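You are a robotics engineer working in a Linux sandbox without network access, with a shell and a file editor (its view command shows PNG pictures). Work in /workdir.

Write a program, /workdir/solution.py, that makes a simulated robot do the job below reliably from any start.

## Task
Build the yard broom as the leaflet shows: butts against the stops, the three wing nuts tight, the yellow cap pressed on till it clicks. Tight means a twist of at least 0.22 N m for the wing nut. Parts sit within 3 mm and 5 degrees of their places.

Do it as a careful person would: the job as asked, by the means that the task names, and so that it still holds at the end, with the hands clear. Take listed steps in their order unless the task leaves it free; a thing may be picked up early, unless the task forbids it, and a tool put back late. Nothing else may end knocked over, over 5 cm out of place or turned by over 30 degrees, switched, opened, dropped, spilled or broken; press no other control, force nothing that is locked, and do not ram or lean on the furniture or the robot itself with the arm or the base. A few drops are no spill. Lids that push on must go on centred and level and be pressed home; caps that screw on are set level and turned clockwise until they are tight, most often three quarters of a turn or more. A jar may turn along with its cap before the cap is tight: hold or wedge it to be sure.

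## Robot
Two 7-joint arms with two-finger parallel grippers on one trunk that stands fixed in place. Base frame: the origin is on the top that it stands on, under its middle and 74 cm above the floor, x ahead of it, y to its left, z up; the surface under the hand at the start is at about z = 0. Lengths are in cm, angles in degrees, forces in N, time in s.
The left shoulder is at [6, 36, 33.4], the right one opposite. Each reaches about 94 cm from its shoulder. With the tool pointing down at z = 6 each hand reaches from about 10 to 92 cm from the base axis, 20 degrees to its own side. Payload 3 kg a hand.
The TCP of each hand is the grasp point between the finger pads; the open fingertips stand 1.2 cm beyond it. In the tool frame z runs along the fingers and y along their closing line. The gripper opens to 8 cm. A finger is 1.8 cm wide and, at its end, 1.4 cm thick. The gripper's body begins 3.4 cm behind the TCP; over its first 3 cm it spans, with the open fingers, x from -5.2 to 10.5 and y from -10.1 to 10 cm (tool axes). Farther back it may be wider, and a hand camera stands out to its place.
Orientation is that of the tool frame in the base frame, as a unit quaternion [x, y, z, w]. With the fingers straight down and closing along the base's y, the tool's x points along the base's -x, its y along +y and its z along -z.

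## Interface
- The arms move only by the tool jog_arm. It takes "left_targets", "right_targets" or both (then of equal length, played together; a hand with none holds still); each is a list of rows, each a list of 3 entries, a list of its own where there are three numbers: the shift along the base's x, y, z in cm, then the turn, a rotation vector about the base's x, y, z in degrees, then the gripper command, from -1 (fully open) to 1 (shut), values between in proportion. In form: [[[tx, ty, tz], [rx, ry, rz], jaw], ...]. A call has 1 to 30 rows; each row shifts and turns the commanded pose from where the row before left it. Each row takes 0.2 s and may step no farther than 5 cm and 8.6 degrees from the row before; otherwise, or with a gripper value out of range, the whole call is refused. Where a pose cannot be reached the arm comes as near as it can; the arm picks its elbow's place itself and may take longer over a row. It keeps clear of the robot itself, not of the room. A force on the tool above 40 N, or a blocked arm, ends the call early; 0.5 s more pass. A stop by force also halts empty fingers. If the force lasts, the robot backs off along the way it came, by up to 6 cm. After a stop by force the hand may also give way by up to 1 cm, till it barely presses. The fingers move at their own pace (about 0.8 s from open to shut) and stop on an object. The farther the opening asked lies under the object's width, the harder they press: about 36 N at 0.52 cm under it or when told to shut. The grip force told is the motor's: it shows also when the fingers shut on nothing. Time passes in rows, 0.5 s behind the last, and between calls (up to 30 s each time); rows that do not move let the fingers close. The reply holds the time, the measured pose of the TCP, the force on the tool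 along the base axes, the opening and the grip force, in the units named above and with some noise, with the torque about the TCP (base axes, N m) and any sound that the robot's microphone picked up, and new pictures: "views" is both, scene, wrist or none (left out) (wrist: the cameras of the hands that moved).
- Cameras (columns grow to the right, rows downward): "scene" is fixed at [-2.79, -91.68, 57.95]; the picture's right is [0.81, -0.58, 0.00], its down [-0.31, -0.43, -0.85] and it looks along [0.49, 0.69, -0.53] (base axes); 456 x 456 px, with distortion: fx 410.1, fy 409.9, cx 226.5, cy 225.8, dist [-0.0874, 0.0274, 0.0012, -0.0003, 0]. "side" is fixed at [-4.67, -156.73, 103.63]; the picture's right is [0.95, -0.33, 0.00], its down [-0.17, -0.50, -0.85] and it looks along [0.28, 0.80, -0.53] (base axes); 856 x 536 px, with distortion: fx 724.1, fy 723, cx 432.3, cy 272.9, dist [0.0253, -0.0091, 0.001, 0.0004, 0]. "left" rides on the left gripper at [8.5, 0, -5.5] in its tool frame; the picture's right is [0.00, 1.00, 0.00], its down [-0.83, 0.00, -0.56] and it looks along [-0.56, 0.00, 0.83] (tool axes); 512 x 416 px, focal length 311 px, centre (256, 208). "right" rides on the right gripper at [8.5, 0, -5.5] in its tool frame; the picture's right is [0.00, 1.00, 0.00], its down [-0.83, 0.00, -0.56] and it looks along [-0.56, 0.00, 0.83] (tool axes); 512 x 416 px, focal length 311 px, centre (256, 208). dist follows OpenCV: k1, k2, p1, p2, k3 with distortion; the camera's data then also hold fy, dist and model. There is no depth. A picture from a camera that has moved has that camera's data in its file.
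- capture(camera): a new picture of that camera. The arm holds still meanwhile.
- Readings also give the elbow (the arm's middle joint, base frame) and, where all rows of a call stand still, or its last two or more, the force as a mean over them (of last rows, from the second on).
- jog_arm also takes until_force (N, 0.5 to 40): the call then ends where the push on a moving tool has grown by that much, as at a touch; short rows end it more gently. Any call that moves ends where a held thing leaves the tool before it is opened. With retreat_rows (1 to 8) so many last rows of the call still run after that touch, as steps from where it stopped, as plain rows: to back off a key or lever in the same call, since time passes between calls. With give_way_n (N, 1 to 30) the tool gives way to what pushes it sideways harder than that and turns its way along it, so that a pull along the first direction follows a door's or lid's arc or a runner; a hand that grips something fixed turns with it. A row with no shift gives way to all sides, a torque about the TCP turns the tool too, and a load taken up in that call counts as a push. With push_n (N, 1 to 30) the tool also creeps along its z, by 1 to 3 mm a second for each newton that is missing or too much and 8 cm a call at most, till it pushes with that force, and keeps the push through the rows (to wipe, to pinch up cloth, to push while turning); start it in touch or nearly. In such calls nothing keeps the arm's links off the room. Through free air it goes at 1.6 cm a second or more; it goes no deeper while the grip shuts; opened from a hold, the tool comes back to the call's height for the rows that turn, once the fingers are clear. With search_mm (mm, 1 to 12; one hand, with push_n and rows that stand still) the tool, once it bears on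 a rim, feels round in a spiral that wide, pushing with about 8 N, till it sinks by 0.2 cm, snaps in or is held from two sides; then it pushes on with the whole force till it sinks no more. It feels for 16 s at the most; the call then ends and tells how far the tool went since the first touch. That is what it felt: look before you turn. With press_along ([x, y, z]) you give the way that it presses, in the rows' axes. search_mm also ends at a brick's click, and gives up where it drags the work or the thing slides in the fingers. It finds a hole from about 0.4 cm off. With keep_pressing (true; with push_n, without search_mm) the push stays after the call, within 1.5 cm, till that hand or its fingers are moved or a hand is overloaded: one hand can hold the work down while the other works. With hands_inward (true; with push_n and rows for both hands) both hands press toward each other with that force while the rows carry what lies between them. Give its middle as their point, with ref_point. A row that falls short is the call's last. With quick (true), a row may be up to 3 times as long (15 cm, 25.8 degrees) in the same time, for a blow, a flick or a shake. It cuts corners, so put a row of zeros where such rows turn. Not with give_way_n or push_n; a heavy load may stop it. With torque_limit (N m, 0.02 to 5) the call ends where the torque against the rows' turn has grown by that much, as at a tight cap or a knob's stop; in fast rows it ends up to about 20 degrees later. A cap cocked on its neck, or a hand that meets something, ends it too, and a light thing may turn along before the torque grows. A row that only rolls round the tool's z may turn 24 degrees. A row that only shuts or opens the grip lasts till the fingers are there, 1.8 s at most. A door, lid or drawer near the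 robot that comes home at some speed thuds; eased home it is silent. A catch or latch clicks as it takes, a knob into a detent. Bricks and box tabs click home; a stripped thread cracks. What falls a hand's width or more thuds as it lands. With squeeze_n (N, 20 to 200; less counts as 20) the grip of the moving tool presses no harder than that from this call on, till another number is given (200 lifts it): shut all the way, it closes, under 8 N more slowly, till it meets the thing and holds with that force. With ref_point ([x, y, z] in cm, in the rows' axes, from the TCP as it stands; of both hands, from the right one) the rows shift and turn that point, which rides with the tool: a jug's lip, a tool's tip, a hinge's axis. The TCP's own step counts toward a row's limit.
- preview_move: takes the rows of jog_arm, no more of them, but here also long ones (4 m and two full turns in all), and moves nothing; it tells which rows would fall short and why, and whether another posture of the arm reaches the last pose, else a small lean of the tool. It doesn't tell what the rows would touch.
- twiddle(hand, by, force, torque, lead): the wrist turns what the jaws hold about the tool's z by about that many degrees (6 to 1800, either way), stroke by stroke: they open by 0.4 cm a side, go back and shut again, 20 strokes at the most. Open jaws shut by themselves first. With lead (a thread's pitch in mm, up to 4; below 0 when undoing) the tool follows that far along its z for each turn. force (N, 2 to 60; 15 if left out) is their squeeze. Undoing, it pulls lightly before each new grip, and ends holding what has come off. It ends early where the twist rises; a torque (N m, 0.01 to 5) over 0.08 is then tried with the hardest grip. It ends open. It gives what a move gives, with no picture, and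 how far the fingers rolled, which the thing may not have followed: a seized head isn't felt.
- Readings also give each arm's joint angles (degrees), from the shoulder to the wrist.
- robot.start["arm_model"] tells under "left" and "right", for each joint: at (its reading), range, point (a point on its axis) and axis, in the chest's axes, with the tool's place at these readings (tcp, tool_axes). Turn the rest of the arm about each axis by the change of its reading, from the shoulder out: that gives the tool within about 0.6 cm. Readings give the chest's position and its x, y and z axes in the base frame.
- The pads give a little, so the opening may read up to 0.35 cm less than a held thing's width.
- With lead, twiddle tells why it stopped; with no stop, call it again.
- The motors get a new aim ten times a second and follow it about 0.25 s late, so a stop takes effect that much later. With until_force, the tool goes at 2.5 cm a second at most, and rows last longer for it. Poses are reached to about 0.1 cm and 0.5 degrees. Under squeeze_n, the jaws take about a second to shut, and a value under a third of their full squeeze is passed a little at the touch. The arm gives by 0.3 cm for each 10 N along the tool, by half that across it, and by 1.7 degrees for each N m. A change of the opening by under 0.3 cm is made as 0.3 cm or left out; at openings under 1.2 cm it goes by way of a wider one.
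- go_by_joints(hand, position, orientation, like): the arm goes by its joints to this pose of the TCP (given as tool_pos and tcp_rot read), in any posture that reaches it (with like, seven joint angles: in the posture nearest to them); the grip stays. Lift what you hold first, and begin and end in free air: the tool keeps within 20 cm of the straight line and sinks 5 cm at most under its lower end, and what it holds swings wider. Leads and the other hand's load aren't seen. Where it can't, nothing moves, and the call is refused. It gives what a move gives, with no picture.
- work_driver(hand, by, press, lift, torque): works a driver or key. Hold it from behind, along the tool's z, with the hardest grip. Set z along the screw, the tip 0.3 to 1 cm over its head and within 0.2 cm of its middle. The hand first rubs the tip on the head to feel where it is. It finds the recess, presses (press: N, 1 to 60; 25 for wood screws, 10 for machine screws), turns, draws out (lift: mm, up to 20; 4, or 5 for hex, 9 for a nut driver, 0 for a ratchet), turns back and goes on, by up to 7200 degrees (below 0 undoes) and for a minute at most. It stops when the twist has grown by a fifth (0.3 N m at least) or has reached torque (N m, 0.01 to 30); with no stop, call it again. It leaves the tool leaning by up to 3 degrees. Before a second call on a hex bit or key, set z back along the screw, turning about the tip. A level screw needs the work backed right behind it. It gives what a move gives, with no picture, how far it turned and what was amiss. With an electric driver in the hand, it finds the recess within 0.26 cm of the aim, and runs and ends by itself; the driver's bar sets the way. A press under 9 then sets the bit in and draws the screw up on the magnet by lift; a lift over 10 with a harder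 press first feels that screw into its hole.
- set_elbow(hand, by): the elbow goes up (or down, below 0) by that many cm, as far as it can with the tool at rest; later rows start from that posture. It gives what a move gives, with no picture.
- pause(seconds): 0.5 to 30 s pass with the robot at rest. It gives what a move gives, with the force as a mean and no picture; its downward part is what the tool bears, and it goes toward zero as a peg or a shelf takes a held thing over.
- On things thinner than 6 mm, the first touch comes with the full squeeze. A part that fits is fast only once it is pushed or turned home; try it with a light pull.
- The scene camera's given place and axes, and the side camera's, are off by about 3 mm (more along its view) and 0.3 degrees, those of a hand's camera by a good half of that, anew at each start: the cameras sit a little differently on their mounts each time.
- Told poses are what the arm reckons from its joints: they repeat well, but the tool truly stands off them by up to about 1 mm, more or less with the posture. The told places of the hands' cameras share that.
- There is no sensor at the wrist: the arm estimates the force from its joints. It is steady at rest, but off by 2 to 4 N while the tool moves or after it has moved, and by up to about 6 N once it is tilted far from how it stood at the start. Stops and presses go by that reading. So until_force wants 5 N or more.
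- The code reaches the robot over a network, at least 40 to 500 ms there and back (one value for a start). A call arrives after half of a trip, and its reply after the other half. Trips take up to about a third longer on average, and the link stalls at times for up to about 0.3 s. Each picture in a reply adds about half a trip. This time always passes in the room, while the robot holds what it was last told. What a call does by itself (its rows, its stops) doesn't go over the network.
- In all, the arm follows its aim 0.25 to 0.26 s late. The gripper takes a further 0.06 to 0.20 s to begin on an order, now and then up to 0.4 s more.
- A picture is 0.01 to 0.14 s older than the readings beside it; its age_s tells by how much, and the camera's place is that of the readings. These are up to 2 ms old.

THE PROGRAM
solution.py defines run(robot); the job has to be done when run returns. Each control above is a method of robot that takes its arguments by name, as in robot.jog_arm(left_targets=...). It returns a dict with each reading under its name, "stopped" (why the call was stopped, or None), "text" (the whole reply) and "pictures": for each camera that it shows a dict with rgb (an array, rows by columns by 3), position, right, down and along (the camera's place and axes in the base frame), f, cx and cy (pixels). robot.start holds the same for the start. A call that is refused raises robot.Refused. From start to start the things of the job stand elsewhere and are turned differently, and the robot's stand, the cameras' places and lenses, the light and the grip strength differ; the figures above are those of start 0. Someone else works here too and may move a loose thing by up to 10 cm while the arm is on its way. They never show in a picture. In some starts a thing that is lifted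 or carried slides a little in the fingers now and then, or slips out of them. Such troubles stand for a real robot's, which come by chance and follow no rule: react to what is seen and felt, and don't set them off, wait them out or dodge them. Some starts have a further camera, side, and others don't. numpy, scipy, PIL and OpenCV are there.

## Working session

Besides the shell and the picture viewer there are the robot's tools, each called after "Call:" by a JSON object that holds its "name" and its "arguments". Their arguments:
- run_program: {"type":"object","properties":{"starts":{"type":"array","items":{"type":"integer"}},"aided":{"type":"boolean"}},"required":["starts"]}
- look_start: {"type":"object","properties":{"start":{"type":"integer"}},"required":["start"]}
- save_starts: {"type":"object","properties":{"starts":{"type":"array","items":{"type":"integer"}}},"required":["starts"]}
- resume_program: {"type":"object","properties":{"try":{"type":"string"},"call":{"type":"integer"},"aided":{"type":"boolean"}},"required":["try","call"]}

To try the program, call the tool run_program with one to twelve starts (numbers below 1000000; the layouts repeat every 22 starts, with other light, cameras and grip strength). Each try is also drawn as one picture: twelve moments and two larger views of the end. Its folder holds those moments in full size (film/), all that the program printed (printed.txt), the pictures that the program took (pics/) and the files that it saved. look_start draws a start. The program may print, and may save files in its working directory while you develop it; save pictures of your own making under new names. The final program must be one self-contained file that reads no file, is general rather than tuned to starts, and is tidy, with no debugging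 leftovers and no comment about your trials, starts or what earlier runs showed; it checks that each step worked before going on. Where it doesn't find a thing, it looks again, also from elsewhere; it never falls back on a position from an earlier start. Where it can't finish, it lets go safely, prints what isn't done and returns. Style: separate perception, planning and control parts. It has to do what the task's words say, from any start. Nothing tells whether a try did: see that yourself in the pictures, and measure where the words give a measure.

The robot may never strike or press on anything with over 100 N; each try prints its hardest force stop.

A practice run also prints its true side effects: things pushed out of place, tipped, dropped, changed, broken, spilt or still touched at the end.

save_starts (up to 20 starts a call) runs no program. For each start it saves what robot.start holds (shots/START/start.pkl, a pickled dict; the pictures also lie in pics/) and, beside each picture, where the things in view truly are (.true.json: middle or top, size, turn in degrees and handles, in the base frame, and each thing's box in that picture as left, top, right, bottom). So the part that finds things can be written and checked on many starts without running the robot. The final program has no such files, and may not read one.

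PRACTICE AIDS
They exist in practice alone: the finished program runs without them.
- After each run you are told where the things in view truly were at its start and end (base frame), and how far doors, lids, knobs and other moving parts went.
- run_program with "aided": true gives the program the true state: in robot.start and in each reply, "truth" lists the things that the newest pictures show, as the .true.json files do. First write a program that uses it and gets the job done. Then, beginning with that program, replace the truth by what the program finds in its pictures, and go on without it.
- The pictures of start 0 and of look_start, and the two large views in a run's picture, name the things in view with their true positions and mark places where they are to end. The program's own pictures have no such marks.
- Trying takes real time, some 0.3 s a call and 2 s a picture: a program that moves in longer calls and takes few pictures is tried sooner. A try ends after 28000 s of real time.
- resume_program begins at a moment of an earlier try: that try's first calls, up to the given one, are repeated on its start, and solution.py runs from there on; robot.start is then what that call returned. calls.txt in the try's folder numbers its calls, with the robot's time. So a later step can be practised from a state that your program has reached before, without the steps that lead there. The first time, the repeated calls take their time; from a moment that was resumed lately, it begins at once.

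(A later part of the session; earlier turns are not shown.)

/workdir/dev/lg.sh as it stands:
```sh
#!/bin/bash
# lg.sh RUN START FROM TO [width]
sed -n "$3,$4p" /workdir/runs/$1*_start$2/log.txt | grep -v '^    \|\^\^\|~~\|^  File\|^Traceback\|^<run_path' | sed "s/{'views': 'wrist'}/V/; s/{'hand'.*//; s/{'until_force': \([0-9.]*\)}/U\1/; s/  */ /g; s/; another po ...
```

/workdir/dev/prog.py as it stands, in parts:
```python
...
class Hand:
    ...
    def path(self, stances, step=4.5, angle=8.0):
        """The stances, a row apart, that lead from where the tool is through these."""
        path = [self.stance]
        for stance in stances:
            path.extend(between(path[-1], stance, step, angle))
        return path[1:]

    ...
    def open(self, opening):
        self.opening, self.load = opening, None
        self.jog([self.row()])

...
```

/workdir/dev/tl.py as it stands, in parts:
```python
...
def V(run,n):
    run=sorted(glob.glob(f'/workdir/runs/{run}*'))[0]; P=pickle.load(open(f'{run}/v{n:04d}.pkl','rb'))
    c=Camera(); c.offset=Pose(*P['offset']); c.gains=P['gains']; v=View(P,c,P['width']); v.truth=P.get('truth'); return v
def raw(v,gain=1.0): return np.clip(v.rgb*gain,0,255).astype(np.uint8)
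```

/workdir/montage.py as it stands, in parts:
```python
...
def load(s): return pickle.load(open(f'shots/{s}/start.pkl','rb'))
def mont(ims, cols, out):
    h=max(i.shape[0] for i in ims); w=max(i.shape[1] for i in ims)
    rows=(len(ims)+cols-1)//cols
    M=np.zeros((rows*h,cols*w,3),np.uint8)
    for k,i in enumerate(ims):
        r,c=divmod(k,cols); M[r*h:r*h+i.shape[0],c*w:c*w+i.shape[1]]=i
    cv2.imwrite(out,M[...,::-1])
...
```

```bash
cd /workdir; grep -n "def fit_spigot" -A75 src/p30_find.py
```

```text
350:def fit_spigot(handle, view):
351-    """The best fit of the handle, which can have swung about its stud, to a view of its end."""
352-    guesses = search_pose(spigot_shape, [handle], [view], level_shifts(1.5, 0.05) @ handle.R.T * (1, 1, 0), 2.0)
353-    end = fit_pose(spigot_shape, guesses[0], [view], (0.3, 0.3, 0.15, 0, 0, 0), (9, 6, 4, 3, 2, 1.5))
354-    tip, along = end.pose(HANDLE_LENGTH * EX), unit(end.pose(HANDLE_LENGTH * EX) - handle.p)
355-    return end._replace(pose=Pose(tip, swing(handle.R[:, 0], along) @ handle.R) @ Pose(-HANDLE_LENGTH * EX))
356-
357-
358-def handle_swing(head, view):
359-    """The angle by which the handle has swung about its stud in a head at this pose."""
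360-    pivot = head @ Pose(STUDS[2] + (SHELL_FLOOR + HANDLE_FLAT) * EZ)
361-    poses = [pivot @ Pose.flat(0, 0, 0, yaw) @ Pose(-HANDLE_HOLE * EX) for yaw in np.arange(-4, 4.1, 0.25)]
362-    guess, = search_pose(shaft_shape, poses, [view], np.zeros((1, 3)))
363-    fit = fit_pose(shaft_shape, guess, [view], (0, 0.05, 0.3, 0, 0, 2), FINE, Pose(pivot.p, guess.R))
364-    if fit.share < 0.4:
365-        raise Trouble("the handle does not show in the head")
366-    return wrap(fit.pose.yaw - head.yaw)
367-
368-
369-def fit_on_handle(shape, seat, view):
370-    """The best fit of a grip or cap that has been started on the handle, and is to go on to this seat."""
371-    guesses = search_pose(shape, [seat], [view], np.outer(np.arange(-0.5, 12.5, 0.1), seat.R[:, 0]), 2.0)
372-    return best_fit(shape, guesses, [view], (0.3, 0.3, 0.1, 0, 0, 1))
373-
374-
375-def grip_gap(handle, view):
376-    """How far the grip is from home, by the wood that it leaves bare at the handle's end."""
377-    gaps = np.arange(-1.0, CAP_DEPTH - 0.1, 0.05)
378-    return first_wood(handle @ Pose((HANDLE_STEP + GRIP_LENGTH) * EX), gaps, SPIGOT_RADIUS + 0.2, view)
379-
380-
381-def wing_yaw(point, view):
382-    """The heading of the wings of a nut that stands at this point."""
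383-    guesses = search_pose(nut_shape, [Pose(point, turn(yaw * EZ)) for yaw in range(0, 180, 4)], [view],
384-                          level_shifts(0.1, 0.1), keep=3)
385-    return best_fit(nut_shape, guesses, [view], (0.1, 0.1, 0.1, 0, 0, 4), reaches=FINE).pose.yaw
386-
387-
388-def find_leaflets(views):
389-    """The leaflet stands beyond the parts: first the line of its foot, then its place along that."""
390-    top = TopView(views, 0.0)
391-    feet = top.matches([("pale", rectangle(1.0, 15.0, (1.0, 0)), rectangle(2.0, 15.0))], range(-20, 21, 2), 0.25, 12)
392-    fits = []
393-    for foot in [foot for foot in feet if foot.p[0] > 45][:3]:
394-        foot = fit_pose(leaflet_shape, foot, views, (1, 0, 0, 0, 0, 3)).pose
395-        foot, = search_pose(leaflet_shape, [foot], views, np.outer(np.arange(-25, 25, 0.2), foot.R[:, 1]), 2.0)
396-        fits.append(fit_pose(leaflet_shape, foot, views, ON_TABLE))
397-    return good(fits, 0.35)[:1]
398-
399-
400-def find_wall(views, beyond):
401-    """The y at which the table ends on the left: where the pictures grow lighter all along x."""
402-    top = TopView(views, 0.0)
403-    rise = top.mean(lambda view: np.roll(view.cue("light"), -4, 1) / (np.roll(view.cue("light"), 4, 1) + 1) - 1)
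404-    xs, ys = top.points[0, :, 0], top.points[:, 0, 1]
405-    rise = np.abs(np.median(rise[:, (xs > 25) & (xs < 75)], axis=1)) * (ys > beyond)
406-    return ys[np.argmax(rise)] - 1.5 if rise.max() > 0.08 else beyond + 6.0
```

```bash
cd /workdir; cat dev/show.py; python3 dev/show.py 043_start58 588 589 594 596 605 608
```

```text
import sys; sys.path.insert(0,'/workdir/dev')
from tl import *
ims=[]
for n in sys.argv[2:]:
    im=raw(V(sys.argv[1],int(n))).copy(); cv2.putText(im,n,(5,20),0,0.7,(255,255,0),2); ims.append(im)
mont(ims,min(len(ims),3 if len(ims)!=4 else 2))
```

View /workdir/tmp/m.png

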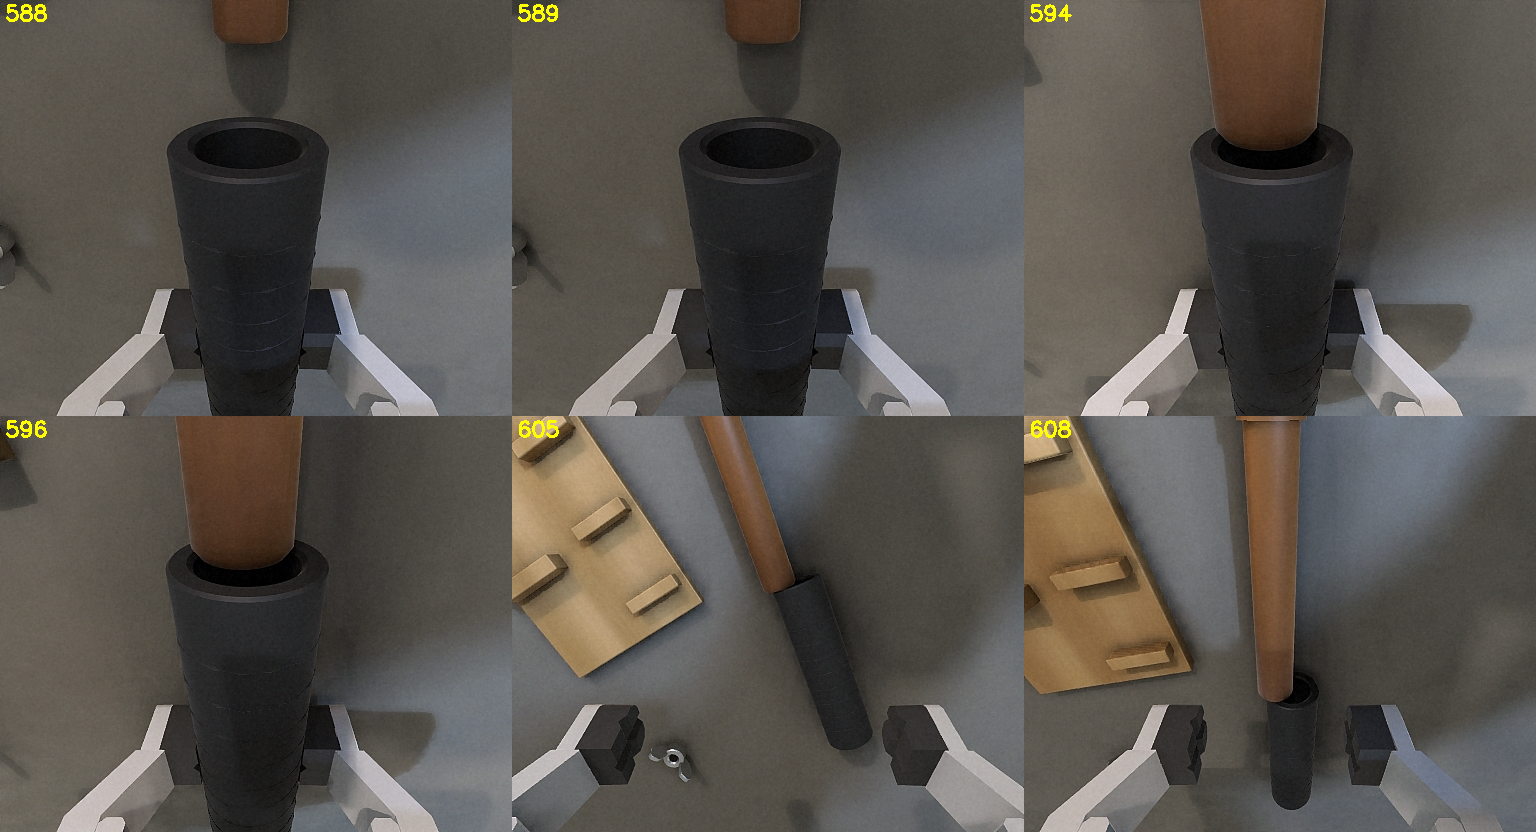

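```bash
cd /workdir; cat dev/tl.py; for s in 59 61 62 65 70 74 64; do echo == $s; grep -A6 "^blocked" runs/043_start$s/log.txt | grep " #" | cut -c1-110; grep "^spigot\|^in hand grip\|^in hand cap" runs/043_start$s/log.txt | head -3 | cut -c1-150; done
```

```text
import sys; sys.path.insert(0,'/workdir/dev')
from prog import *
import prog, pickle, glob, time
from vis import L, mont
np.set_printoptions(precision=3,suppress=True,linewidth=200)
def draw(view,items,sc=1,box=None,gain=1.0):
    im=np.clip(view.rgb*gain,0,255).astype(np.uint8)
    im[view.clear==0]//=2
    if sc!=1: im=cv2.resize(im,None,fx=sc,fy=sc,interpolation=cv2.INTER_CUBIC)
    for k,(shape,pose) in enumerate(items):
        pts=gather(shape(pose.inv()(view.eye.p)))[0]
        for u,v in view.project(pose(pts)):
            if abs(u)<3000 and abs(v)<3000:
                if sc>1: cv2.circle(im,(int((u+.5)*sc),int((v+.5)*sc)),1,[(255,0,0),(0,255,0),(255,0,255)][k%3],-1)
                elif 0<=u<511 and 0<=v<415: im[int(v+.5),int(u+.5)]=[(255,0,0),(0,255,0),(255,0,255)][k%3]
    if box is not None:
        b=[max(int(x*sc),0) for x in box]; im=im[b[1]:b[3],b[0]:b[2]]
    return im
def around(view,p,r): 
    u,v=view.project(p); u=np.clip(u,r,512-r); v=np.clip(v,r,416-r); return (u-r,v-r,u+r,v+r)
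def survey_views(run):
    Ps=[L(run,f'sv{k}') for k in range(8)]; cams={h:Camera() for h in('left','right')}
    for h in cams: calibrate(cams[h],[P for P in Ps if P['hand']==h],8.0)
    return [View(P,cams[P['hand']],8.0) for P in Ps]
RUNS=[f'005_start{s}' for s in (1,2,3,6,7,10,12,16)]
f=lambda p:f'({p.p[0]:.2f},{p.p[1]:.2f},{p.p[2]:.2f} y{p.yaw:.1f} t{np.degrees(np.arcsin(p.R[2,0])):.1f},{np.degrees(np.arcsin(np.clip(p.R[2,1],-1,1))):.1f})'
_c={}
def closeup(name,run='004_start0'):
    P=L(run,name); h=P['hand']
    if (run,h) not in _c:
        c=Camera(); calibrate(c,[pickle.load(open(f'/workdir/shots/{run.split("start")[1]}/start.pkl','rb'))['pictures'][h]],8.0); _c[run,h]=c
    return View(P,_c[run,h],P['width'])
def V(run,n):
    run=sorted(glob.glob(f'/workdir/runs/{run}*'))[0]; P=pickle.load(open(f'{run}/v{n:04d}.pkl','rb'))
    c=Camera(); c.offset=Pose(*P['offset']); c.gains=P['gains']; v=View(P,c,P['width']); v.truth=P.get('truth'); return v
def raw(v,gain=1.0): return np.clip(v.rgb*gain,0,255).astype(np.uint8)
== 59
  #922 1420.9 R1 [ 64.33 -25.74   1.73] [-49.9   0.    0.3] F[-0.9 -0.1  0. ] Mz-0.14 w2.86 e8 {'views': 'wris
  #923 1433.8 R2 [ 59.15 -19.65   1.67] [-49.9   0.    0.3] F[ 0.  -0.3 -0.3] Mz-0.05 w2.86 e7 {'push_n': 12, 
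  #979 1525.3 R1 [ 60.91 -21.9    2.07] [-49.9   0.7   0.2] F[-1.3  0.   0.6] Mz-0.07 w2.64 e13 {'views': 'wri
  #980 1533.0 R2 [ 59.58 -20.31   1.77] [-50.2   0.8  -0. ] F[ 2.6  0.1 -0.3] Mz-0.02 w2.64 e13 {'push_n': 12,
spigot (60.61,-21.26,1.65 y-49.8 t0.0,0.0) -> (60.57,-21.22,1.65 y-49.8 t0.0,0.0) 0.55 0.64 in head (1.04,0.00,1.65 y-0.1 t0.0,0.0)
in hand grip [ 0.2  -0.01 -0.15] [ 0.   -0.49 -0.03] 0.92 1.0
spigot (60.39,-21.01,1.65 y-49.8 t0.0,0.0) -> (60.29,-21.00,1.68 y-49.9 t0.1,0.0) 0.83 0.71 in head (0.96,0.00,1.65 y-0.2 t0.1,0.0)
== 61
  #648 1067.9 L1 [36.57 50.47  1.79] [103.    0.8  -0.3] F[-2.7  1.2  1.5] Mz-0.03 w2.73 e-8 {'views': 'wrist'
  #649 1073.4 L2 [37.04 48.43  1.73] [102.8   1.8  -0.4] F[-1.1  3.  -1. ] Mz0.01 w2.73 e-8 {'push_n': 12, 'se
spigot (36.89,50.44,1.65 y102.2 t0.0,0.0) -> (36.97,50.27,1.65 y102.1 t-0.0,-0.0) 0.43 0.57 in head (0.92,-0.03,1.65 y0.4 t-0.0,-0.0)
spigot (36.89,50.44,1.65 y102.2 t0.0,0.0) -> (36.95,50.39,1.65 y102.1 t-0.0,-0.0) 0.64 0.64 in head (1.04,-0.03,1.65 y0.4 t-0.0,-0.0)
in hand grip [ 0.26  0.   -0.2 ] [-0.    0.2   0.14] 0.94 1.0
== 62
  #783 1394.4 L1 [38.28 54.7   1.6 ] [89.7 -0.3 -0.3] F[-3.4  1.   0.6] Mz0.02 w2.92 e-0 {'views': 'wrist'}  
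  #784 1411.8 L2 [38.15 54.37  2.11] [89.8 -0.2 -0.9] F[-3.4 10.4 -0.7] Mz-0.1 w2.92 e-1 {'push_n': 12, 'searc
spigot (38.36,49.10,1.65 y89.4 t0.0,0.0) -> (38.10,49.04,1.65 y89.8 t-0.0,0.0) 0.59 0.71 in head (1.03,0.02,1.65 y0.2 t-0.0,0.0)
in hand grip [ 0.08  0.01 -0.24] [-0.   -0.33 -0.28] 0.97 1.0
spigot (38.34,47.51,1.65 y89.8 t-0.0,0.0) -> (38.03,47.45,1.64 y90.3 t-0.0,0.0) 0.95 0.86 in head (0.97,0.02,1.65 y0.7 t-0.0,0.0)
== 65
  #652 1208.8 L1 [39.94 54.8   1.56] [89.5  0.3  0.2] F[-0.2  0.  -1.2] Mz0.08 w2.86 e-17 {'views': 'wrist'}  
  #653 1218.7 L2 [39.77 54.53  2.54] [90.2  0.8 -0. ] F[ 1.   7.9 -3.3] Mz0.09 w2.86 e-16 {'push_n': 12, 'sear
spigot (39.92,49.19,1.65 y89.7 t0.0,0.0) -> (39.89,49.19,1.65 y89.7 t-0.0,0.0) 0.56 0.64 in head (1.10,0.02,1.65 y-0.3 t-0.0,0.0)
in hand grip [ 0.06  0.   -0.18] [-0.    0.17 -0.05] 0.89 1.0
spigot (40.06,48.03,1.65 y89.7 t-0.0,0.0) -> (39.66,48.05,1.60 y90.4 t-0.1,0.0) 0.88 0.79 in head (1.12,0.02,1.65 y0.4 t-0.1,0.0)
== 70
  #659 1145.0 L1 [37.91 54.71  1.66] [94.8 -0.2  0.1] F[ 1.1  0.4 -0.5] Mz0.15 w2.88 e-16 {'views': 'wrist'}  
  #660 1162.3 L2 [38.   54.38  2.16] [95.2  0.3  0.3] F[ 0.6  9.1 -1.5] Mz-0.09 w2.88 e-15 {'push_n': 12, 'sea
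spigot (38.66,49.11,1.65 y94.2 t0.0,0.0) -> (38.31,49.12,1.65 y94.8 t-0.0,0.0) 0.56 0.64 in head (1.14,-0.01,1.65 y0.8 t-0.0,0.0)
in hand grip [ 0.05  0.01 -0.14] [-0.   -0.2   0.16] 0.94 1.0
spigot (38.63,47.59,1.65 y94.8 t-0.0,0.0) -> (38.72,47.50,1.64 y94.7 t-0.0,-0.0) 1.0 1.0 in head (1.04,-0.01,1.65 y0.7 t-0.0,-0.0)
== 74
  #630 1121.8 L1 [38.79 57.22  1.53] [90.8  0.3  0.2] F[-0.2 -1.2 -0.7] Mz0.2 w2.88 e-3 {'views': 'wrist'}  {'
  #631 1139.2 L2 [38.54 56.96  2.14] [91.   0.3 -0.3] F[-0.1  4.1 -2.3] Mz0.17 w2.88 e-3 {'push_n': 12, 'searc
spigot (38.83,51.72,1.65 y90.6 t0.0,0.0) -> (38.81,51.46,1.65 y90.6 t-0.0,0.0) 0.56 0.64 in head (0.84,0.00,1.65 y0.0 t-0.0,0.0)
in hand grip [ 0.09  0.02 -0.19] [0.   0.02 0.16] 0.88 1.0
spigot (39.05,49.96,1.65 y90.6 t-0.0,0.0) -> (38.73,49.88,1.66 y91.2 t0.0,-0.0) 0.98 1.0 in head (0.76,0.00,1.65 y0.6 t0.0,-0.0)
== 64
spigot (38.08,59.43,1.65 y93.6 t0.0,0.0) -> (38.03,59.39,1.65 y93.7 t-0.0,0.0) 0.57 0.71 in head (1.06,0.04,1.65 y-0.7 t-0.0,0.0)
in hand grip [ 0.04 -0.01 -0.23] [0.   0.4  0.05] 0.87 1.0
spigot (38.34,58.51,1.65 y93.7 t-0.0,0.0) -> (37.77,58.35,1.64 y94.7 t-0.0,0.0) 0.67 1.0 in head (0.94,0.04,1.65 y0.3 t-0.0,0.0)
```

```bash
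cd /workdir; cat > tmp/m6.py <<'E'
import sys; sys.path.insert(0,'/workdir/dev')
from tl import *
ims=[]
box=[int(x) for x in sys.argv[1].split(',')]; sc=float(sys.argv[2]); gain=float(sys.argv[3])
for a in sys.argv[4:]:
    s,n=a.split(':'); im=raw(V(s if '_' in s else f'043_start{s}',int(n)),gain)[box[1]:box[3],box[0]:box[2]]; im=cv2.resize(im,None,fx=sc,fy=sc,interpolation=cv2.INTER_CUBIC); cv2.putText(im,a,(5,20),0,0.7,(255,255,0),2); ims.append(im)
mont(ims,min(len(ims),4))
E
python3 tmp/m6.py 140,40,372,240 1.7 1.8 58:594 59:922 62:783 65:652 70:659 74:630 59:979 61:648
```

```text
(no output)
```

View /workdir/tmp/m.png

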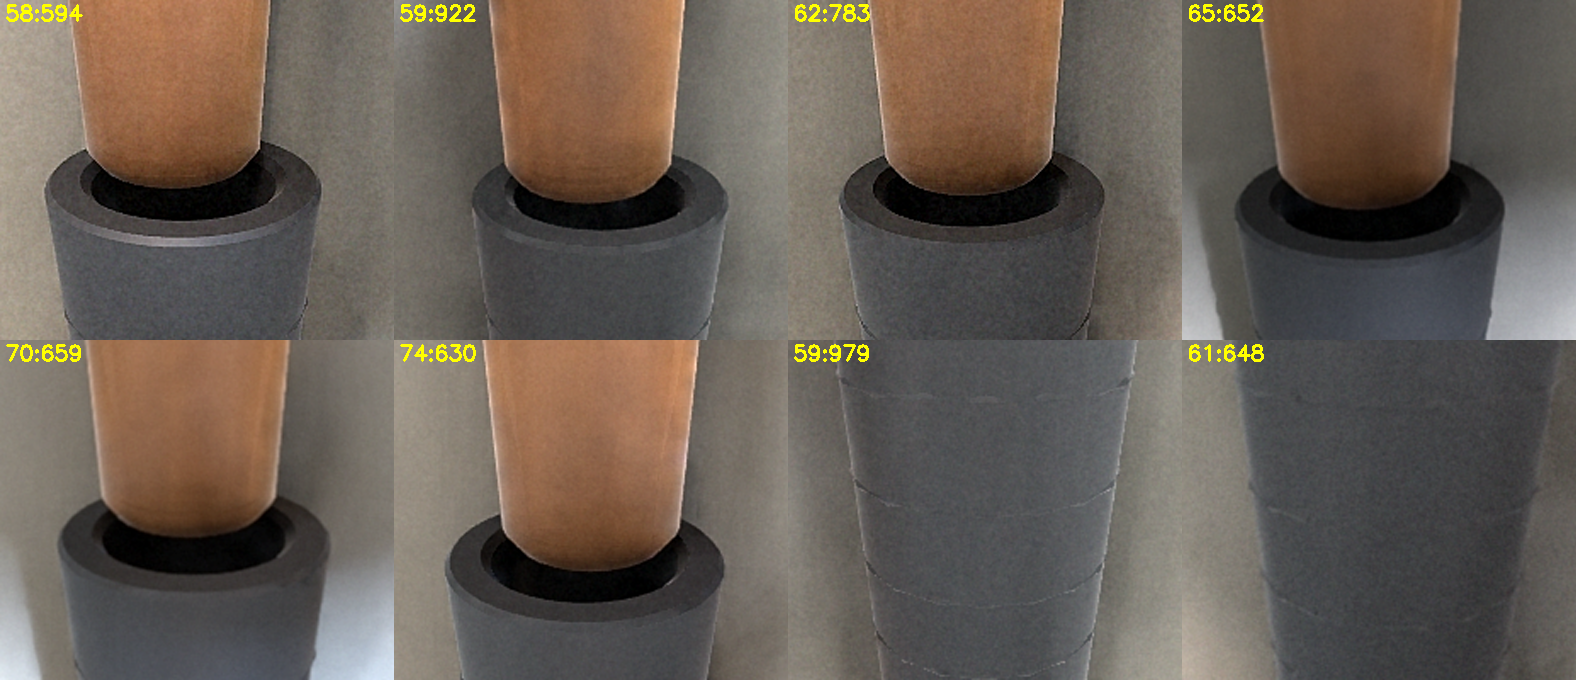

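```bash
cd /workdir; for s in 60 61 63 64 65 59; do echo == $s; n=$(grep -n "^in hand grip" runs/043_start$s/log.txt | tail -1 | cut -d: -f1); m=$(grep -n "^pushed" runs/043_start$s/log.txt | head -1 | cut -d: -f1); grep -B3 "^width.*expected 2.94" runs/043_start$s/log.txt | grep " #" | tail -1 | cut -c1-100; bash dev/lg.sh 043 $s $n $m 135 | grep " #\|^in hand\|^pushed" | cut -c1-120; done
```

```text
== 60
  #669 1098.1 L1 [41.86 63.42  1.55] [-11.9   0.3  -0.2] F[1.1 0.2 0.8] Mz0.03 w2.9 e1   
in hand grip [ 0.05 0.01 -0.21] [-0. 0.12 0.1 ] 0.91 1.0
 #684 1124.1 L5 [43.96 65.96 2.04] [85.4 0.4 0.1] F[ 0.5 -0.3 -0.4] Mz0.09 w2.9 e-3 
 #685 1125.5 L4 [43.96 65.98 1.5 ] [85.4 0.4 0.1] F[ 0.6 -0.9 2.5] Mz0.13 w2.9 e-3 U6.0 
 #686 1129.1 L15 [43.78 64.47 1.5 ] [85.4 0.2 0.1] F[1.7 0.6 0.2] Mz0.15 w2.9 e-3 U8.0 
 #687 1135.2 L28 [42.8 52.26 1.48] [85.5 0.3 0. ] F[ 1.6 3.6 -0.8] Mz-0.27 w2.9 e-3 U10 
 #688 1137.0 L6 [42.76 51.85 1.54] [85.7 0.5 -0.1] F[ 1.7 15.2 0.4] Mz-0.31 w2.9 e-3 U20 
pushed -0.567102864098814 [ 1.7 15.2 0.4] None
== 61
  #566 927.6 L1 [17.95  7.18  1.55] [-74.9  -0.2  -0.1] F[-2.5 -0.8  2.4] Mz-0.02 w2.89 e0   
in hand grip [ 0.26 0. -0.2 ] [-0. 0.2 0.14] 0.94 1.0
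 #582 956.1 L5 [35.4 57.05 2.2 ] [102.5 0.3 -0. ] F[-1.8 -0.5 1.3] Mz-0.07 w2.89 e2 
 #583 957.7 L5 [35.39 57.09 1.59] [102.6 0.3 -0. ] F[-2.4 1.5 2.7] Mz-0.04 w2.89 e2 U6.0 
 #584 961.0 L15 [35.61 56.11 1.59] [102.6 0.6 0. ] F[-2.3 1.9 1.2] Mz-0.1 w2.89 e2 U8.0 stopped in row 13 (left hand): t
 #585 962.8 L4 [35.65 55.94 1.62] [102.6 0.6 0. ] F[-2.4 2.8 1.3] Mz-0.1 w2.89 e2 U8.0 stopped in row 4 (left hand): the
 #586 964.0 L3 [35.59 55.85 1.64] [102.6 0.6 0. ] F[-2.4 7.2 1.8] Mz-0.2 w2.89 e1 U8.0 
 #587 965.3 L28 [35.74 55.44 1.67] [102.8 0.8 -0.3] F[-2.4 0.2 0.6] Mz-0.09 w2.89 e1 U10 stopped in row 3 (left hand): t
 #588 971.5 L28 [38.27 43.6 1.56] [102.3 0.3 0.1] F[-1.6 0.2 1.1] Mz-0.05 w2.89 e1 U10 
 #589 973.3 L6 [38.42 42.75 1.54] [102.3 0.3 -0. ] F[-3.6 2.4 -1. ] Mz-0.07 w2.89 e0 U20 
pushed -0.9961083637409551 [-3.6 2.4 -1. ] None
== 63
  #646 1129.7 L1 [17.95 -0.62  1.59] [-73.9  -0.1   0.2] F[-1.9  0.8  2.7] Mz0.04 w2.88 e0   
in hand grip [ 0.27 0.01 -0.23] [-0. 0.16 0.34] 0.94 1.0
 #661 1157.7 L5 [36.52 55.99 2.15] [94.2 -0.3 -0.4] F[-1.7 1.7 1.9] Mz0.11 w2.88 e-6 
 #662 1159.4 L5 [36.49 55.94 2.16] [93.7 0.3 -0.2] F[-1.8 -1.3 2.1] Mz0.33 w2.88 e-6 
 #663 1160.8 L4 [36.5 55.93 1.62] [93.8 0.3 -0.2] F[-1.9 -1.3 1.5] Mz0.15 w2.88 e-6 U6.0 
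 #664 1163.8 L16 [36.55 55.18 1.62] [93.7 0.3 -0.2] F[-1.8 2. 1.6] Mz0.02 w2.88 e-6 U8.0 stopped in row 12 (left hand): 
 #665 1165.6 L5 [36.61 54.95 1.64] [93.8 0.4 0.1] F[-1.8 -1.4 1.9] Mz0.0 w2.88 e-6 U8.0 stopped in row 5 (left hand): th
 #666 1167.0 L4 [36.65 54.48 1.62] [93.8 0.4 0.1] F[-3. 1.7 2.8] Mz0.13 w2.88 e-6 U8.0 
 #667 1173.3 L28 [37.44 42.11 1.6 ] [93.8 0.4 0.1] F[-2. -1.4 1.6] Mz-0.02 w2.88 e-5 U10 
 #668 1175.1 L5 [37.44 41.71 1.61] [93.9 0.3 -0. ] F[-0.8 12.9 1.9] Mz0.15 w2.88 e-5 U20 
pushed -0.6870872994279509 [-0.8 12.9 1.9] None
== 64
  #665 1270.8 L1 [24.07 70.33  1.61] [30.3  0.4  0. ] F[ 1.2 -1.3 -0.2] Mz-0.14 w2.89 e-2   
in hand grip [ 0.04 -0.01 -0.23] [0. 0.4 0.05] 0.87 1.0
 #679 1298.2 L5 [37.59 65.89 2.17] [93.9 0.5 0.1] F[1.8 1.6 1.5] Mz-0.12 w2.89 e-5 
 #680 1299.8 L4 [37.62 65.88 1.62] [93.9 0.5 0.1] F[2.1 1.1 1.6] Mz-0.06 w2.89 e-5 U6.0 
 #681 1303.1 L15 [37.76 65.01 1.64] [93.9 0.7 0.2] F[ 1.6 2.4 -0.4] Mz-0.19 w2.89 e-5 U8.0 stopped in row 12 (left hand)
 #682 1305.1 L5 [37.72 64.84 1.68] [93.9 0.7 0.1] F[1.6 1.5 0.7] Mz-0.03 w2.89 e-5 U8.0 stopped in row 5 (left hand): th
 #683 1306.8 L4 [37.74 64.77 1.68] [93.9 1. -0. ] F[0.4 9. 0.1] Mz-0.09 w2.89 e-5 U8.0 
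 #684 1323.9 L2 [37.4 64.56 2.05] [93.6 1.1 0.4] F[2.2 7.5 0. ] Mz-0.11 w2.89 e-5 {'push_n': 12, 'search_mm': 3, 'press_
 #685 1324.9 L1 [37.45 64.56 2.09] [93.7 1.2 0.4] F[2.1 8.9 0.2] Mz-0.09 w2.89 e-5 V 
 #686 1326.6 L28 [37.4 64.28 2.12] [94. 1. 0.9] F[2. 1.2 0. ] Mz0.03 w2.89 e-5 U10 stopped in row 3 (left hand): the for
 #687 1328.1 L28 [37.5 64.12 2.09] [94. 1.2 0.8] F[1.1 0.6 1.1] Mz0.07 w2.89 e-5 U10 stopped in row 3 (left hand): the f
 #688 1334.5 L28 [38.28 52. 2.06] [93.6 0.8 1.2] F[ 2.8 1.7 -0.8] Mz0.13 w2.85 e-4 U10 
 #689 1336.5 L5 [38.32 51.28 2.03] [93.6 0.6 1.2] F[ 2.7 2.8 -2. ] Mz0.05 w2.85 e-4 U20 
pushed -0.990271814264176 [ 2.7 2.8 -2. ] None
== 65
  #748 1402.5 L1 [39.87 39.76  1.74] [91.3 -0.   0. ] F[0.5 0.3 0.2] Mz0.23 w2.86 e2   
in hand grip [ 0.06 0. -0.18] [-0. 0.17 -0.05] 0.89 1.0
 #648 1201.2 L5 [39.93 55.66 2.22] [89.8 0.1 0.1] F[ 0.3 -0.3 -0.7] Mz0.14 w2.86 e-17 
 #649 1203.0 L5 [39.96 55.65 1.56] [89.8 0.2 0. ] F[0.5 0.3 1.4] Mz0.18 w2.86 e-17 U6.0 
 #650 1206.4 L15 [39.94 54.84 1.56] [90. 0.2 0.1] F[-0.4 -0.8 1.2] Mz-0.01 w2.86 e-17 U8.0 stopped in row 13 (left hand)
 #651 1207.9 L5 [39.94 54.79 1.56] [89.5 0.3 0.2] F[-0.4 -0.2 -0.2] Mz0.06 w2.86 e-17 U8.0 stopped in row 4 (left hand):
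 #652 1208.8 L1 [39.94 54.8 1.56] [89.5 0.3 0.2] F[-0.2 0. -1.2] Mz0.08 w2.86 e-17 V 
 #653 1218.7 L2 [39.77 54.53 2.54] [90.2 0.8 -0. ] F[ 1. 7.9 -3.3] Mz0.09 w2.86 e-16 {'push_n': 12, 'search_mm': 3, 'pre
 #654 1219.6 L1 [39.77 54.53 2.54] [90.2 0.8 -0. ] F[ 1. 7.9 -3.2] Mz0.09 w2.86 e-16 V 
 #655 1221.1 L28 [39.78 54.18 2.55] [90.1 0.6 0.1] F[-1.6 1.1 -0.5] Mz0.1 w2.86 e-16 U10 stopped in row 3 (left hand): t
 #656 1223.1 L28 [39.77 52.43 2.45] [90.1 0.6 0.2] F[ 0.5 1.7 -1.9] Mz0.3 w2.86 e-16 U10 stopped in row 6 (left hand): t
 #657 1224.5 L28 [39.81 52.24 2.46] [90.1 0.7 0.1] F[-0.1 -0.2 -3.2] Mz0.17 w2.86 e-16 U10 stopped in row 3 (left hand):
 #658 1225.8 L28 [39.79 52.15 2.42] [90.1 0.7 0.1] F[ 0.3 1.2 -2.4] Mz0.1 w2.86 e-15 U10 stopped in row 3 (left hand): t
 #659 1232.2 L28 [39.82 40.94 2.47] [90.1 0.6 0.1] F[ 1. 0.4 -1.7] Mz0.01 w2.86 e-13 U20 
pushed -1.150542182315668 [ 1. 0.4 -1.7] None
== 59
  #897 1378.8 R1 [ 69.37 -37.93   1.69] [-179.4   -0.    -0.1] F[-0.6 -0.4 -0.6] Mz-0.09 w2.86 e-5  
in hand grip [ 0.2 -0.01 -0.15] [ 0. -0.49 -0.03] 0.92 1.0
 #916 1409.2 R5 [ 64.92 -26.51 2.26] [-49.7 -0.3 -0.1] F[-1.5 0.1 -0.4] Mz-0.18 w2.86 e8 
 #917 1411.1 R5 [ 64.94 -26.39 2.39] [-50.2 -0.8 0. ] F[-0.9 0.5 -0.6] Mz-0.03 w2.86 e8 
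 #918 1412.8 R5 [ 64.91 -26.39 2.26] [-49.7 -0.3 -0.1] F[0.6 0.4 0.6] Mz-0.02 w2.86 e8 
 #919 1414.4 R4 [ 64.96 -26.46 1.69] [-49.7 -0.2 -0.1] F[0.2 0.6 0.5] Mz-0.04 w2.86 e8 U6.0 
 #920 1417.9 R16 [ 64.32 -25.85 1.73] [-49.8 0. -0.1] F[-1. 0. 0.] Mz-0.19 w2.86 e8 U8.0 stopped in row 14 (right hand):
 #921 1420.0 R5 [ 64.22 -25.76 1.75] [-49.9 -0.1 0.2] F[-0.9 0. -0.3] Mz-0.19 w2.86 e8 U8.0 stopped in row 5 (right hand
 #922 1420.9 R1 [ 64.33 -25.74 1.73] [-49.9 0. 0.3] F[-0.9 -0.1 0. ] Mz-0.14 w2.86 e8 V 
 #923 1433.8 R2 [ 59.15 -19.65 1.67] [-49.9 0. 0.3] F[ 0. -0.3 -0.3] Mz-0.05 w2.86 e7 {'push_n': 12, 'search_mm': 3, 'pr
 #924 1434.8 R1 [ 59.15 -19.65 1.67] [-49.9 0. 0.3] F[ 0.1 -0.5 0.1] Mz-0.06 w2.86 e7 V 
 #925 1438.5 R14 [ 55.89 -15.82 1.67] [-50.1 0.1 0.2] F[1.3 0.1 0.2] Mz-0.01 w2.86 e7 U10 
 #926 1440.2 R5 [ 55.74 -15.65 1.72] [-50.1 0. 0.3] F[ 5.9 -7.4 0.3] Mz-0.01 w2.86 e7 U20 
pushed -0.5473161517780838 [ 5.9 -7.4 0.3] None
```

```bash
cd /workdir; sed -n 20,95p src/p00_head.py; grep -n "def grip_shape" -A22 src/p10_shapes.py; grep -n "def spigot_shape" -B12 -A14 src/p10_shapes.py; grep -n "def cylinder\|def tube\|def barrel\|def flanks" -A14 src/p10_shapes.py
```

```text
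class Trouble(Exception):
    """A step did not work out; the message tells what was seen or felt."""


class NoWay(Trouble):
    """A hand cannot get to where it was sent, and has not set out."""


def unit(v):
    v = np.asarray(v, float)
    return v / np.maximum(np.linalg.norm(v, axis=-1, keepdims=True), 1e-12)


def wrap(angle, period=360.0):
    return (angle + period / 2) % period - period / 2


def heading(v):
    return float(np.degrees(np.arctan2(v[1], v[0])))


def level(yaw):
    """The level unit vector with this heading."""
    return np.array([np.cos(np.radians(yaw)), np.sin(np.radians(yaw)), 0.0])


def turn(vector):
    """Rotation matrix of a rotation vector in degrees."""
    return cv2.Rodrigues(np.radians(np.asarray(vector, float)))[0]


def turn_vector(matrix):
    return np.degrees(Rotation.from_matrix(matrix).as_rotvec())


def swing(a, b):
    """Rotation matrix of the least turn that takes the unit vector a to b."""
    axis = np.cross(a, b)
    return turn(unit(axis) * np.degrees(np.arctan2(np.linalg.norm(axis), a @ b)))


class Pose:
    """A rigid motion: rotation matrix R, then shift p."""

    def __init__(self, p=(0, 0, 0), R=None):
        self.p = np.array(p, float)
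        self.R = np.eye(3) if R is None else np.array(R, float)

    @staticmethod
    def flat(x, y, z, yaw):
        return Pose((x, y, z), turn(yaw * EZ))

    @property
    def yaw(self):
        return heading(self.R[:, 0])

    def __call__(self, points):
        return np.asarray(points, float) @ self.R.T + self.p

    def __matmul__(self, other):
        return Pose(self(other.p), self.R @ other.R)

    def inv(self):
        return Pose(-self.R.T @ self.p, self.R.T)

    def shifted(self, shift):
        return Pose(self.p + shift, self.R)

    def varied(self, change):
        """The pose after a shift change[:3] and a turn change[3:], both in its own axes."""
        return self @ Pose(change[:3], turn(change[3:6]))


def tool_pose(p, yaw=0.0, pitch=0.0, roll=0.0):
    """Fingers down, the camera looking along yaw; pitch > 0 points the fingers that way too."""
    return Pose(p, turn(yaw * EZ) @ turn(-pitch * EY) @ turn(roll * EX) @ np.diag([-1.0, 1.0, -1.0]))
166:def grip_shape(eye):
167-    end = GRIP_LENGTH * EX
168-    return (flanks((0, 0, 0), end, GRIP_RADIUS, GRIP_RADIUS, eye, 24, "dark")
169-            + [rod_end((0, 0, 0), -EX, GRIP_RADIUS, eye, 12, "dark", 70),
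170-               rod_end(end, EX, GRIP_RADIUS, eye, 12, "dark", 70)])
171-
172-
173-def cap_shape(eye):
174-    end = CAP_BODY * EX
175-    shoulder = rod_end(end, EX, CAP_RADIUS, eye, 12, "yellow", 85)
176-    beside_loop = np.r_[0:4, 8:12]
177-    return (flanks((0, 0, 0), end, CAP_RADIUS, CAP_RADIUS, eye, 10, "yellow")
178-            + [rod_end((0, 0, 0), -EX, CAP_RADIUS, eye, 16, "yellow", 75),
179-               Edge(shoulder.points[beside_loop], shoulder.tangents[beside_loop], "yellow")])
180-
181-
182-def nut_shape(eye):
183-    top = BOSS_HEIGHT * EZ
184-    edges = flanks((0, 0, 0), top, BOSS_RADIUS, BOSS_RADIUS, eye, 4, "any")
185-    edges.append(rod_end((0, 0, 0), -EZ, BOSS_RADIUS, eye, 8, "any"))
186-    if unit(eye)[2] > 0.4:
187-        edges += [arc(top, BOSS_RADIUS, 20, "any"), arc(top, 0.36, 12, "any")]
188-    else:
148-    hole = arc((HANDLE_HOLE, 0, HANDLE_FLAT), HOLE_RADIUS, 20, "dark")
149-    return (flanks((0, 0, 0), step, HANDLE_RADIUS, HANDLE_RADIUS, eye, 36, "warm")
150-            + flanks(step, end, SPIGOT_RADIUS, SPIGOT_RADIUS, eye, 24, "warm")
151-            + [rod_end((0, 0, 0), -EX, HANDLE_RADIUS, eye, 8, "warm"), rod_end(end, EX, SPIGOT_RADIUS, eye, 8, "warm")]
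152-            + [hole] * int(eye[2] < 9))
153-
154-
155-def shaft_shape(eye):
156-    """The part of the handle that shows between the cover and the grip."""
157-    return flanks(7.0 * EX, HANDLE_STEP * EX, HANDLE_RADIUS, HANDLE_RADIUS, eye, 30, "warm")
158-
159-
160:def spigot_shape(eye):
161-    """The end of the handle, which the grip leaves bare."""
162-    start, end = (HANDLE_LENGTH - CAP_DEPTH + 0.2) * EX, HANDLE_LENGTH * EX
163-    return flanks(start, end, SPIGOT_RADIUS, SPIGOT_RADIUS, eye, 14, "warm") + [rod_end(end, EX, SPIGOT_RADIUS, eye, 14, "warm")]
164-
165-
166-def grip_shape(eye):
167-    end = GRIP_LENGTH * EX
168-    return (flanks((0, 0, 0), end, GRIP_RADIUS, GRIP_RADIUS, eye, 24, "dark")
169-            + [rod_end((0, 0, 0), -EX, GRIP_RADIUS, eye, 12, "dark", 70),
170-               rod_end(end, EX, GRIP_RADIUS, eye, 12, "dark", 70)])
171-
172-
173-def cap_shape(eye):
174-    end = CAP_BODY * EX
63:def flanks(a, b, radius_a, radius_b, eye, count, cue):
64-    """The two outlines of a round rod from a to b."""
65-    a, b = np.array(a, float), np.array(b, float)
66-    near, side, distance = eye_axes(a, unit(b - a), eye)
67-    lean = min(radius_a / max(distance, 1e-6), 0.95)
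68-    right, left = (lean * near + sign * np.sqrt(1 - lean ** 2) * side for sign in (1, -1))
69-    return [line(a + radius_a * right, b + radius_b * right, count, cue),
70-            line(b + radius_b * left, a + radius_a * left, count, cue)]
71-
72-
73-def rod_end(centre, outward, radius, eye, count, cue, spread=60.0):
74-    """The part of a rod's end that stands against the background."""
75-    centre = np.array(centre, float)
76-    near, side, _ = eye_axes(centre, outward, eye)
77-    if (eye - centre) @ outward > 0:
```

```bash
cd /workdir; python3 - <<'E'
import json,glob
seen=set()
for f in glob.glob('shots/*/pics/*.true.json')+glob.glob('shots/*/*.true.json'):
    d=json.load(open(f))
    L=d if isinstance(d,list) else d.get('things',d)
    for t in L:
        if isinstance(t,dict) and ('grip' in t.get('name','') or 'cap' in t.get('name','') or 'handle' in t.get('name','')):
            k=(t['name'],str(t.get('size')))
            if k not in seen and len(seen)<14: seen.add(k); print(k)
E
sed -n 1,60p src/p10_shapes.py; grep -n "^def fit_pose" -A48 src/p20_view.py; grep -n "^def first_wood" -A16 src/p30_find.py
```

```text
('broom handle', '[2.4, 2.4, 33.0]')
('handle grip', '[2.9, 2.9, 11.0]')
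('hanging cap', '[2.8, 2.8, 4.3]')


# ======================================================================================
# Shapes of the things. Each is a function of the eye's place, in the thing's own axes,
# and lists the edges that show from there. The named cue is stronger on an edge's left.
# ======================================================================================

Edge = namedtuple("Edge", "points tangents cue")

# Shell and cover: origin on the underside, x toward the handle.
OUTLINE = np.array([(-7.4, -12), (0.95, -12), (7.4, -2.33), (7.4, 2.33), (0.95, 12), (-7.4, 12)])
STUDS = np.array([(-3.915, 10.61, 0), (-3.915, -10.61, 0), (4.195, 0, 0)])
SHELL_FLOOR, STUD_TOP, THREAD_START, STUD_RADIUS, HOLE_RADIUS = 0.6, 4.8, 4.05, 0.3, 0.35
FAN_CENTRE, FAN_STEP, STOP_RADIUS, STOP_THICK, STOP_TOP = 52.9, 2.37, 53.28, 0.53, 2.19
COVER_THICK, KNOB_X, KNOB_WIDTH, KNOB_TOP = 0.6, -3.915, 2.0, 2.2
# Clamp bar: origin on its top face, y along it. The tray's origin is its middle, x toward the bar.
BAR_HALF, BAR_THICK, BAR_ON_TRAY = (1.3, 11.8), 0.3, (2.94, 0.0, 2.3)
TRAY_HALF, TRAY_TOP = (4.8, 13.5), 0.8
WASHERS_ON_TRAY = [(-2.7, y, 1.9) for y in (1.5, 6.5, 11.5)]
WASHER_RADIUS, WASHER_THICK = 1.08, 0.2
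# Bundle, handle, grip and cap: x along the axis, from the butt, the thick end or the mouth.
BUNDLE_LENGTH, BUTT_RADIUS, TIP_RADIUS, TIE, TIE_RADIUS = 35.0, 0.9, 1.5, (9.5, 11.3), 1.1
HANDLE_LENGTH, HANDLE_STEP, HANDLE_RADIUS, SPIGOT_RADIUS, HANDLE_HOLE, HANDLE_FLAT = 33.0, 20.0, 1.2, 1.0, 3.1, 1.05
GRIP_LENGTH, GRIP_RADIUS = 11.0, 1.47
CAP_BODY, CAP_LENGTH, CAP_RADIUS, CAP_DEPTH = 2.3, 4.3, 1.4, 2.0
# Wing nut: origin on its underside, z along the thread, the wings along x. Lying on both wings, its thread dips.
BOSS_RADIUS, BOSS_HEIGHT, WING_HALF, NUT_DIP = 0.7, 0.9, 0.14, 29.0
WING = np.array([(0.7, 0.3), (1.12, 0.5), (1.7, 1.3), (1.65, 1.7), (1.45, 1.9), (1.2, 1.88), (0.87, 1.74),
                 (0.56, 0.9)])
# The leaflet's board: origin at the middle of its foot, x away from the reader.
LEAFLET_HALF, LEAFLET_LEAN = 21.0, 58.0


def line(a, b, count, cue, margin=0.07):
    a, b = np.array(a, float), np.array(b, float)
    share = np.linspace(margin, 1 - margin, count)[:, None]
    return Edge(a + share * (b - a), np.tile(unit(b - a), (count, 1)), cue)


def arc(centre, radius, count, cue, start=0.0, end=360.0, e1=EX, e2=EY):
    angle = np.radians(start + (np.arange(count) + 0.5) / count * (end - start))[:, None]
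    spoke = np.cos(angle) * e1 + np.sin(angle) * e2
    tangent = np.sign(end - start) * (np.cos(angle) * e2 - np.sin(angle) * e1)
    return Edge(np.asarray(centre) + radius * spoke, tangent, cue)


def polygon(corners, z, spacing, cue):
    """The sides of a level polygon whose corners run anticlockwise."""
    return [line((*a, z), (*b, z), max(3, int(np.linalg.norm(b - a) / spacing)), cue)
            for a, b in zip(corners, np.roll(corners, -1, axis=0))]


def rectangle(half_x, half_y, centre=(0, 0)):
    return np.array([(-1, -1), (1, -1), (1, 1), (-1, 1)]) * (half_x, half_y) + centre


def eye_axes(a, axis, eye):
    """Across the axis: the direction to the eye, the one at right angles, and the distance."""
    toward = eye - a - axis * ((eye - a) @ axis)
    return unit(toward), np.cross(axis, unit(toward)), np.linalg.norm(toward)
153:def fit_pose(shape, guess, views, slack, reaches=(8, 5, 3, 2, 1.5), axes=None):
154-    """Move a shape from a guessed pose till its edges lie on those of the pictures.
155-
156-    slack tells how far it may stray along and about the x, y and z of axes (its own, if
157-    none are given). The fit also tells what share of the edges was met: of all, and of those
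158-    that fix the shape along that x.
159-    """
160-    axes = guess if axes is None else axes
161-    held = axes.inv() @ guess
162-    lever = np.cross(np.eye(3), held.p).T * np.pi / 180
163-    basis = np.block([[held.R.T, held.R.T @ lever], [np.zeros((3, 3)), held.R.T]]) * np.asarray(slack, float)
164-    state, pose = np.zeros(6), guess
165-    for reach in reaches:
166-        offsets, strengths, gains = map(np.concatenate, zip(*(match_edges(shape, pose, v, reach) for v in views)))
167-        if len(offsets) < 8:
168-            return Fit(pose, 0.0, 0.0)
169-        crosswise = np.greater(*np.abs(held.R[:2] @ gains[:, :3].T))
170-        trust, gains, step = np.clip((strengths - 1.5) / 4, 0, 1), gains @ basis, np.zeros(6)
171-        for scale in reach * np.array([1.0, 0.6, 0.4, 0.3, 0.25, 0.25]):
172-            weights = trust / (1 + ((offsets - gains @ step) / scale) ** 2) ** 2
173-            step = np.linalg.solve(gains.T * weights @ gains + np.eye(6), gains.T @ (weights * offsets) - state)
174-        state += step
175-        pose = axes.varied(state * slack) @ held
176-    met = (np.abs(offsets - gains @ step) < 1.0) & (strengths > 2.5)
177-    return Fit(pose, float(met.mean()), float(met[crosswise].mean()) if crosswise.sum() > 3 else 0.3)
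178-
179-
180-def edge_scores(shape, pose, view, shifts, blur):
181-    """How well a shape's edges are met (0 to 1) for each of many small shifts of one pose."""
182-    points, tangents, cues = gather(shape(pose.inv()(view.eye.p)))
183-    pixels, normals = image_normals(view, pose(points), tangents @ pose.R.T)
184-    pixels = view.project(pose(points) + np.asarray(shifts)[:, None])
185-    votes = np.zeros(pixels.shape[:2])
186-    for cue in set(cues):
187-        mine = cues == cue
188-        slopes = view.sample(gradient(view, "light" if cue == "any" else cue, blur), pixels[:, mine])
189-        across = np.sum(slopes * normals[mine], -1) / np.sqrt(np.sum(slopes ** 2, -1) + (5.0 / blur) ** 2)
190-        votes[:, mine] = 1.5 * across ** 2 - 0.5 if cue == "any" else across * np.abs(across)
191-    shown = view.shows(pixels)
192-    return (votes * shown).sum(1) / np.maximum(shown.sum(1), 0.6 * len(points))
193-
194-
195-def gradient(view, cue, blur):
196-    key = f"slope {cue} {blur}"
197-    if key not in view._cues:
198-        smooth = cv2.GaussianBlur(view.cue(cue), (0, 0), blur)
199-        view._cues[key] = np.dstack([cv2.Scharr(smooth, -1, 1, 0), cv2.Scharr(smooth, -1, 0, 1)]) / 32
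200-    return view._cues[key]
201-
333:def first_wood(pose, xs, z, view):
334-    """The x, in the axes of this pose, from which on a ridge at the height z shows as wood."""
335-    ridge = pose([[(x, y, z) for y in (-0.3, 0, 0.3)] for x in xs])
336-    wood = view.sample(np.float32(view.mask("warm")), view.project(ridge)).mean(1)
337-    return xs[np.argmax(np.cumsum((wood - 0.5)[::-1])[::-1])]
338-
339-
340-def butt_gap(pose, view):
341-    """How far a bundle lies from this pose against the stop; None if it does not show in that groove."""
342-    if not view.shows(view.project(pose([(x, y, 0) for x in (-1, 6) for y in (-1.3, 1.3)]))).all():
343-        return None
344-    butt = first_wood(pose, np.arange(-2.0, 5.0, 0.05), 0.8, view)
345-    fit = fit_pose(bundle_shape, pose @ Pose(butt * EX), [view], (0.2, 0.3, 0.05, 0, 0.2, 1), (6, 4, 3, 2, 1.5))
346-    gap, aside, _ = pose.inv()(fit.pose.p)
347-    return gap if fit.share > 0.3 and abs(aside) < 0.4 and -0.3 < gap < 4.0 else None
348-
349-
```

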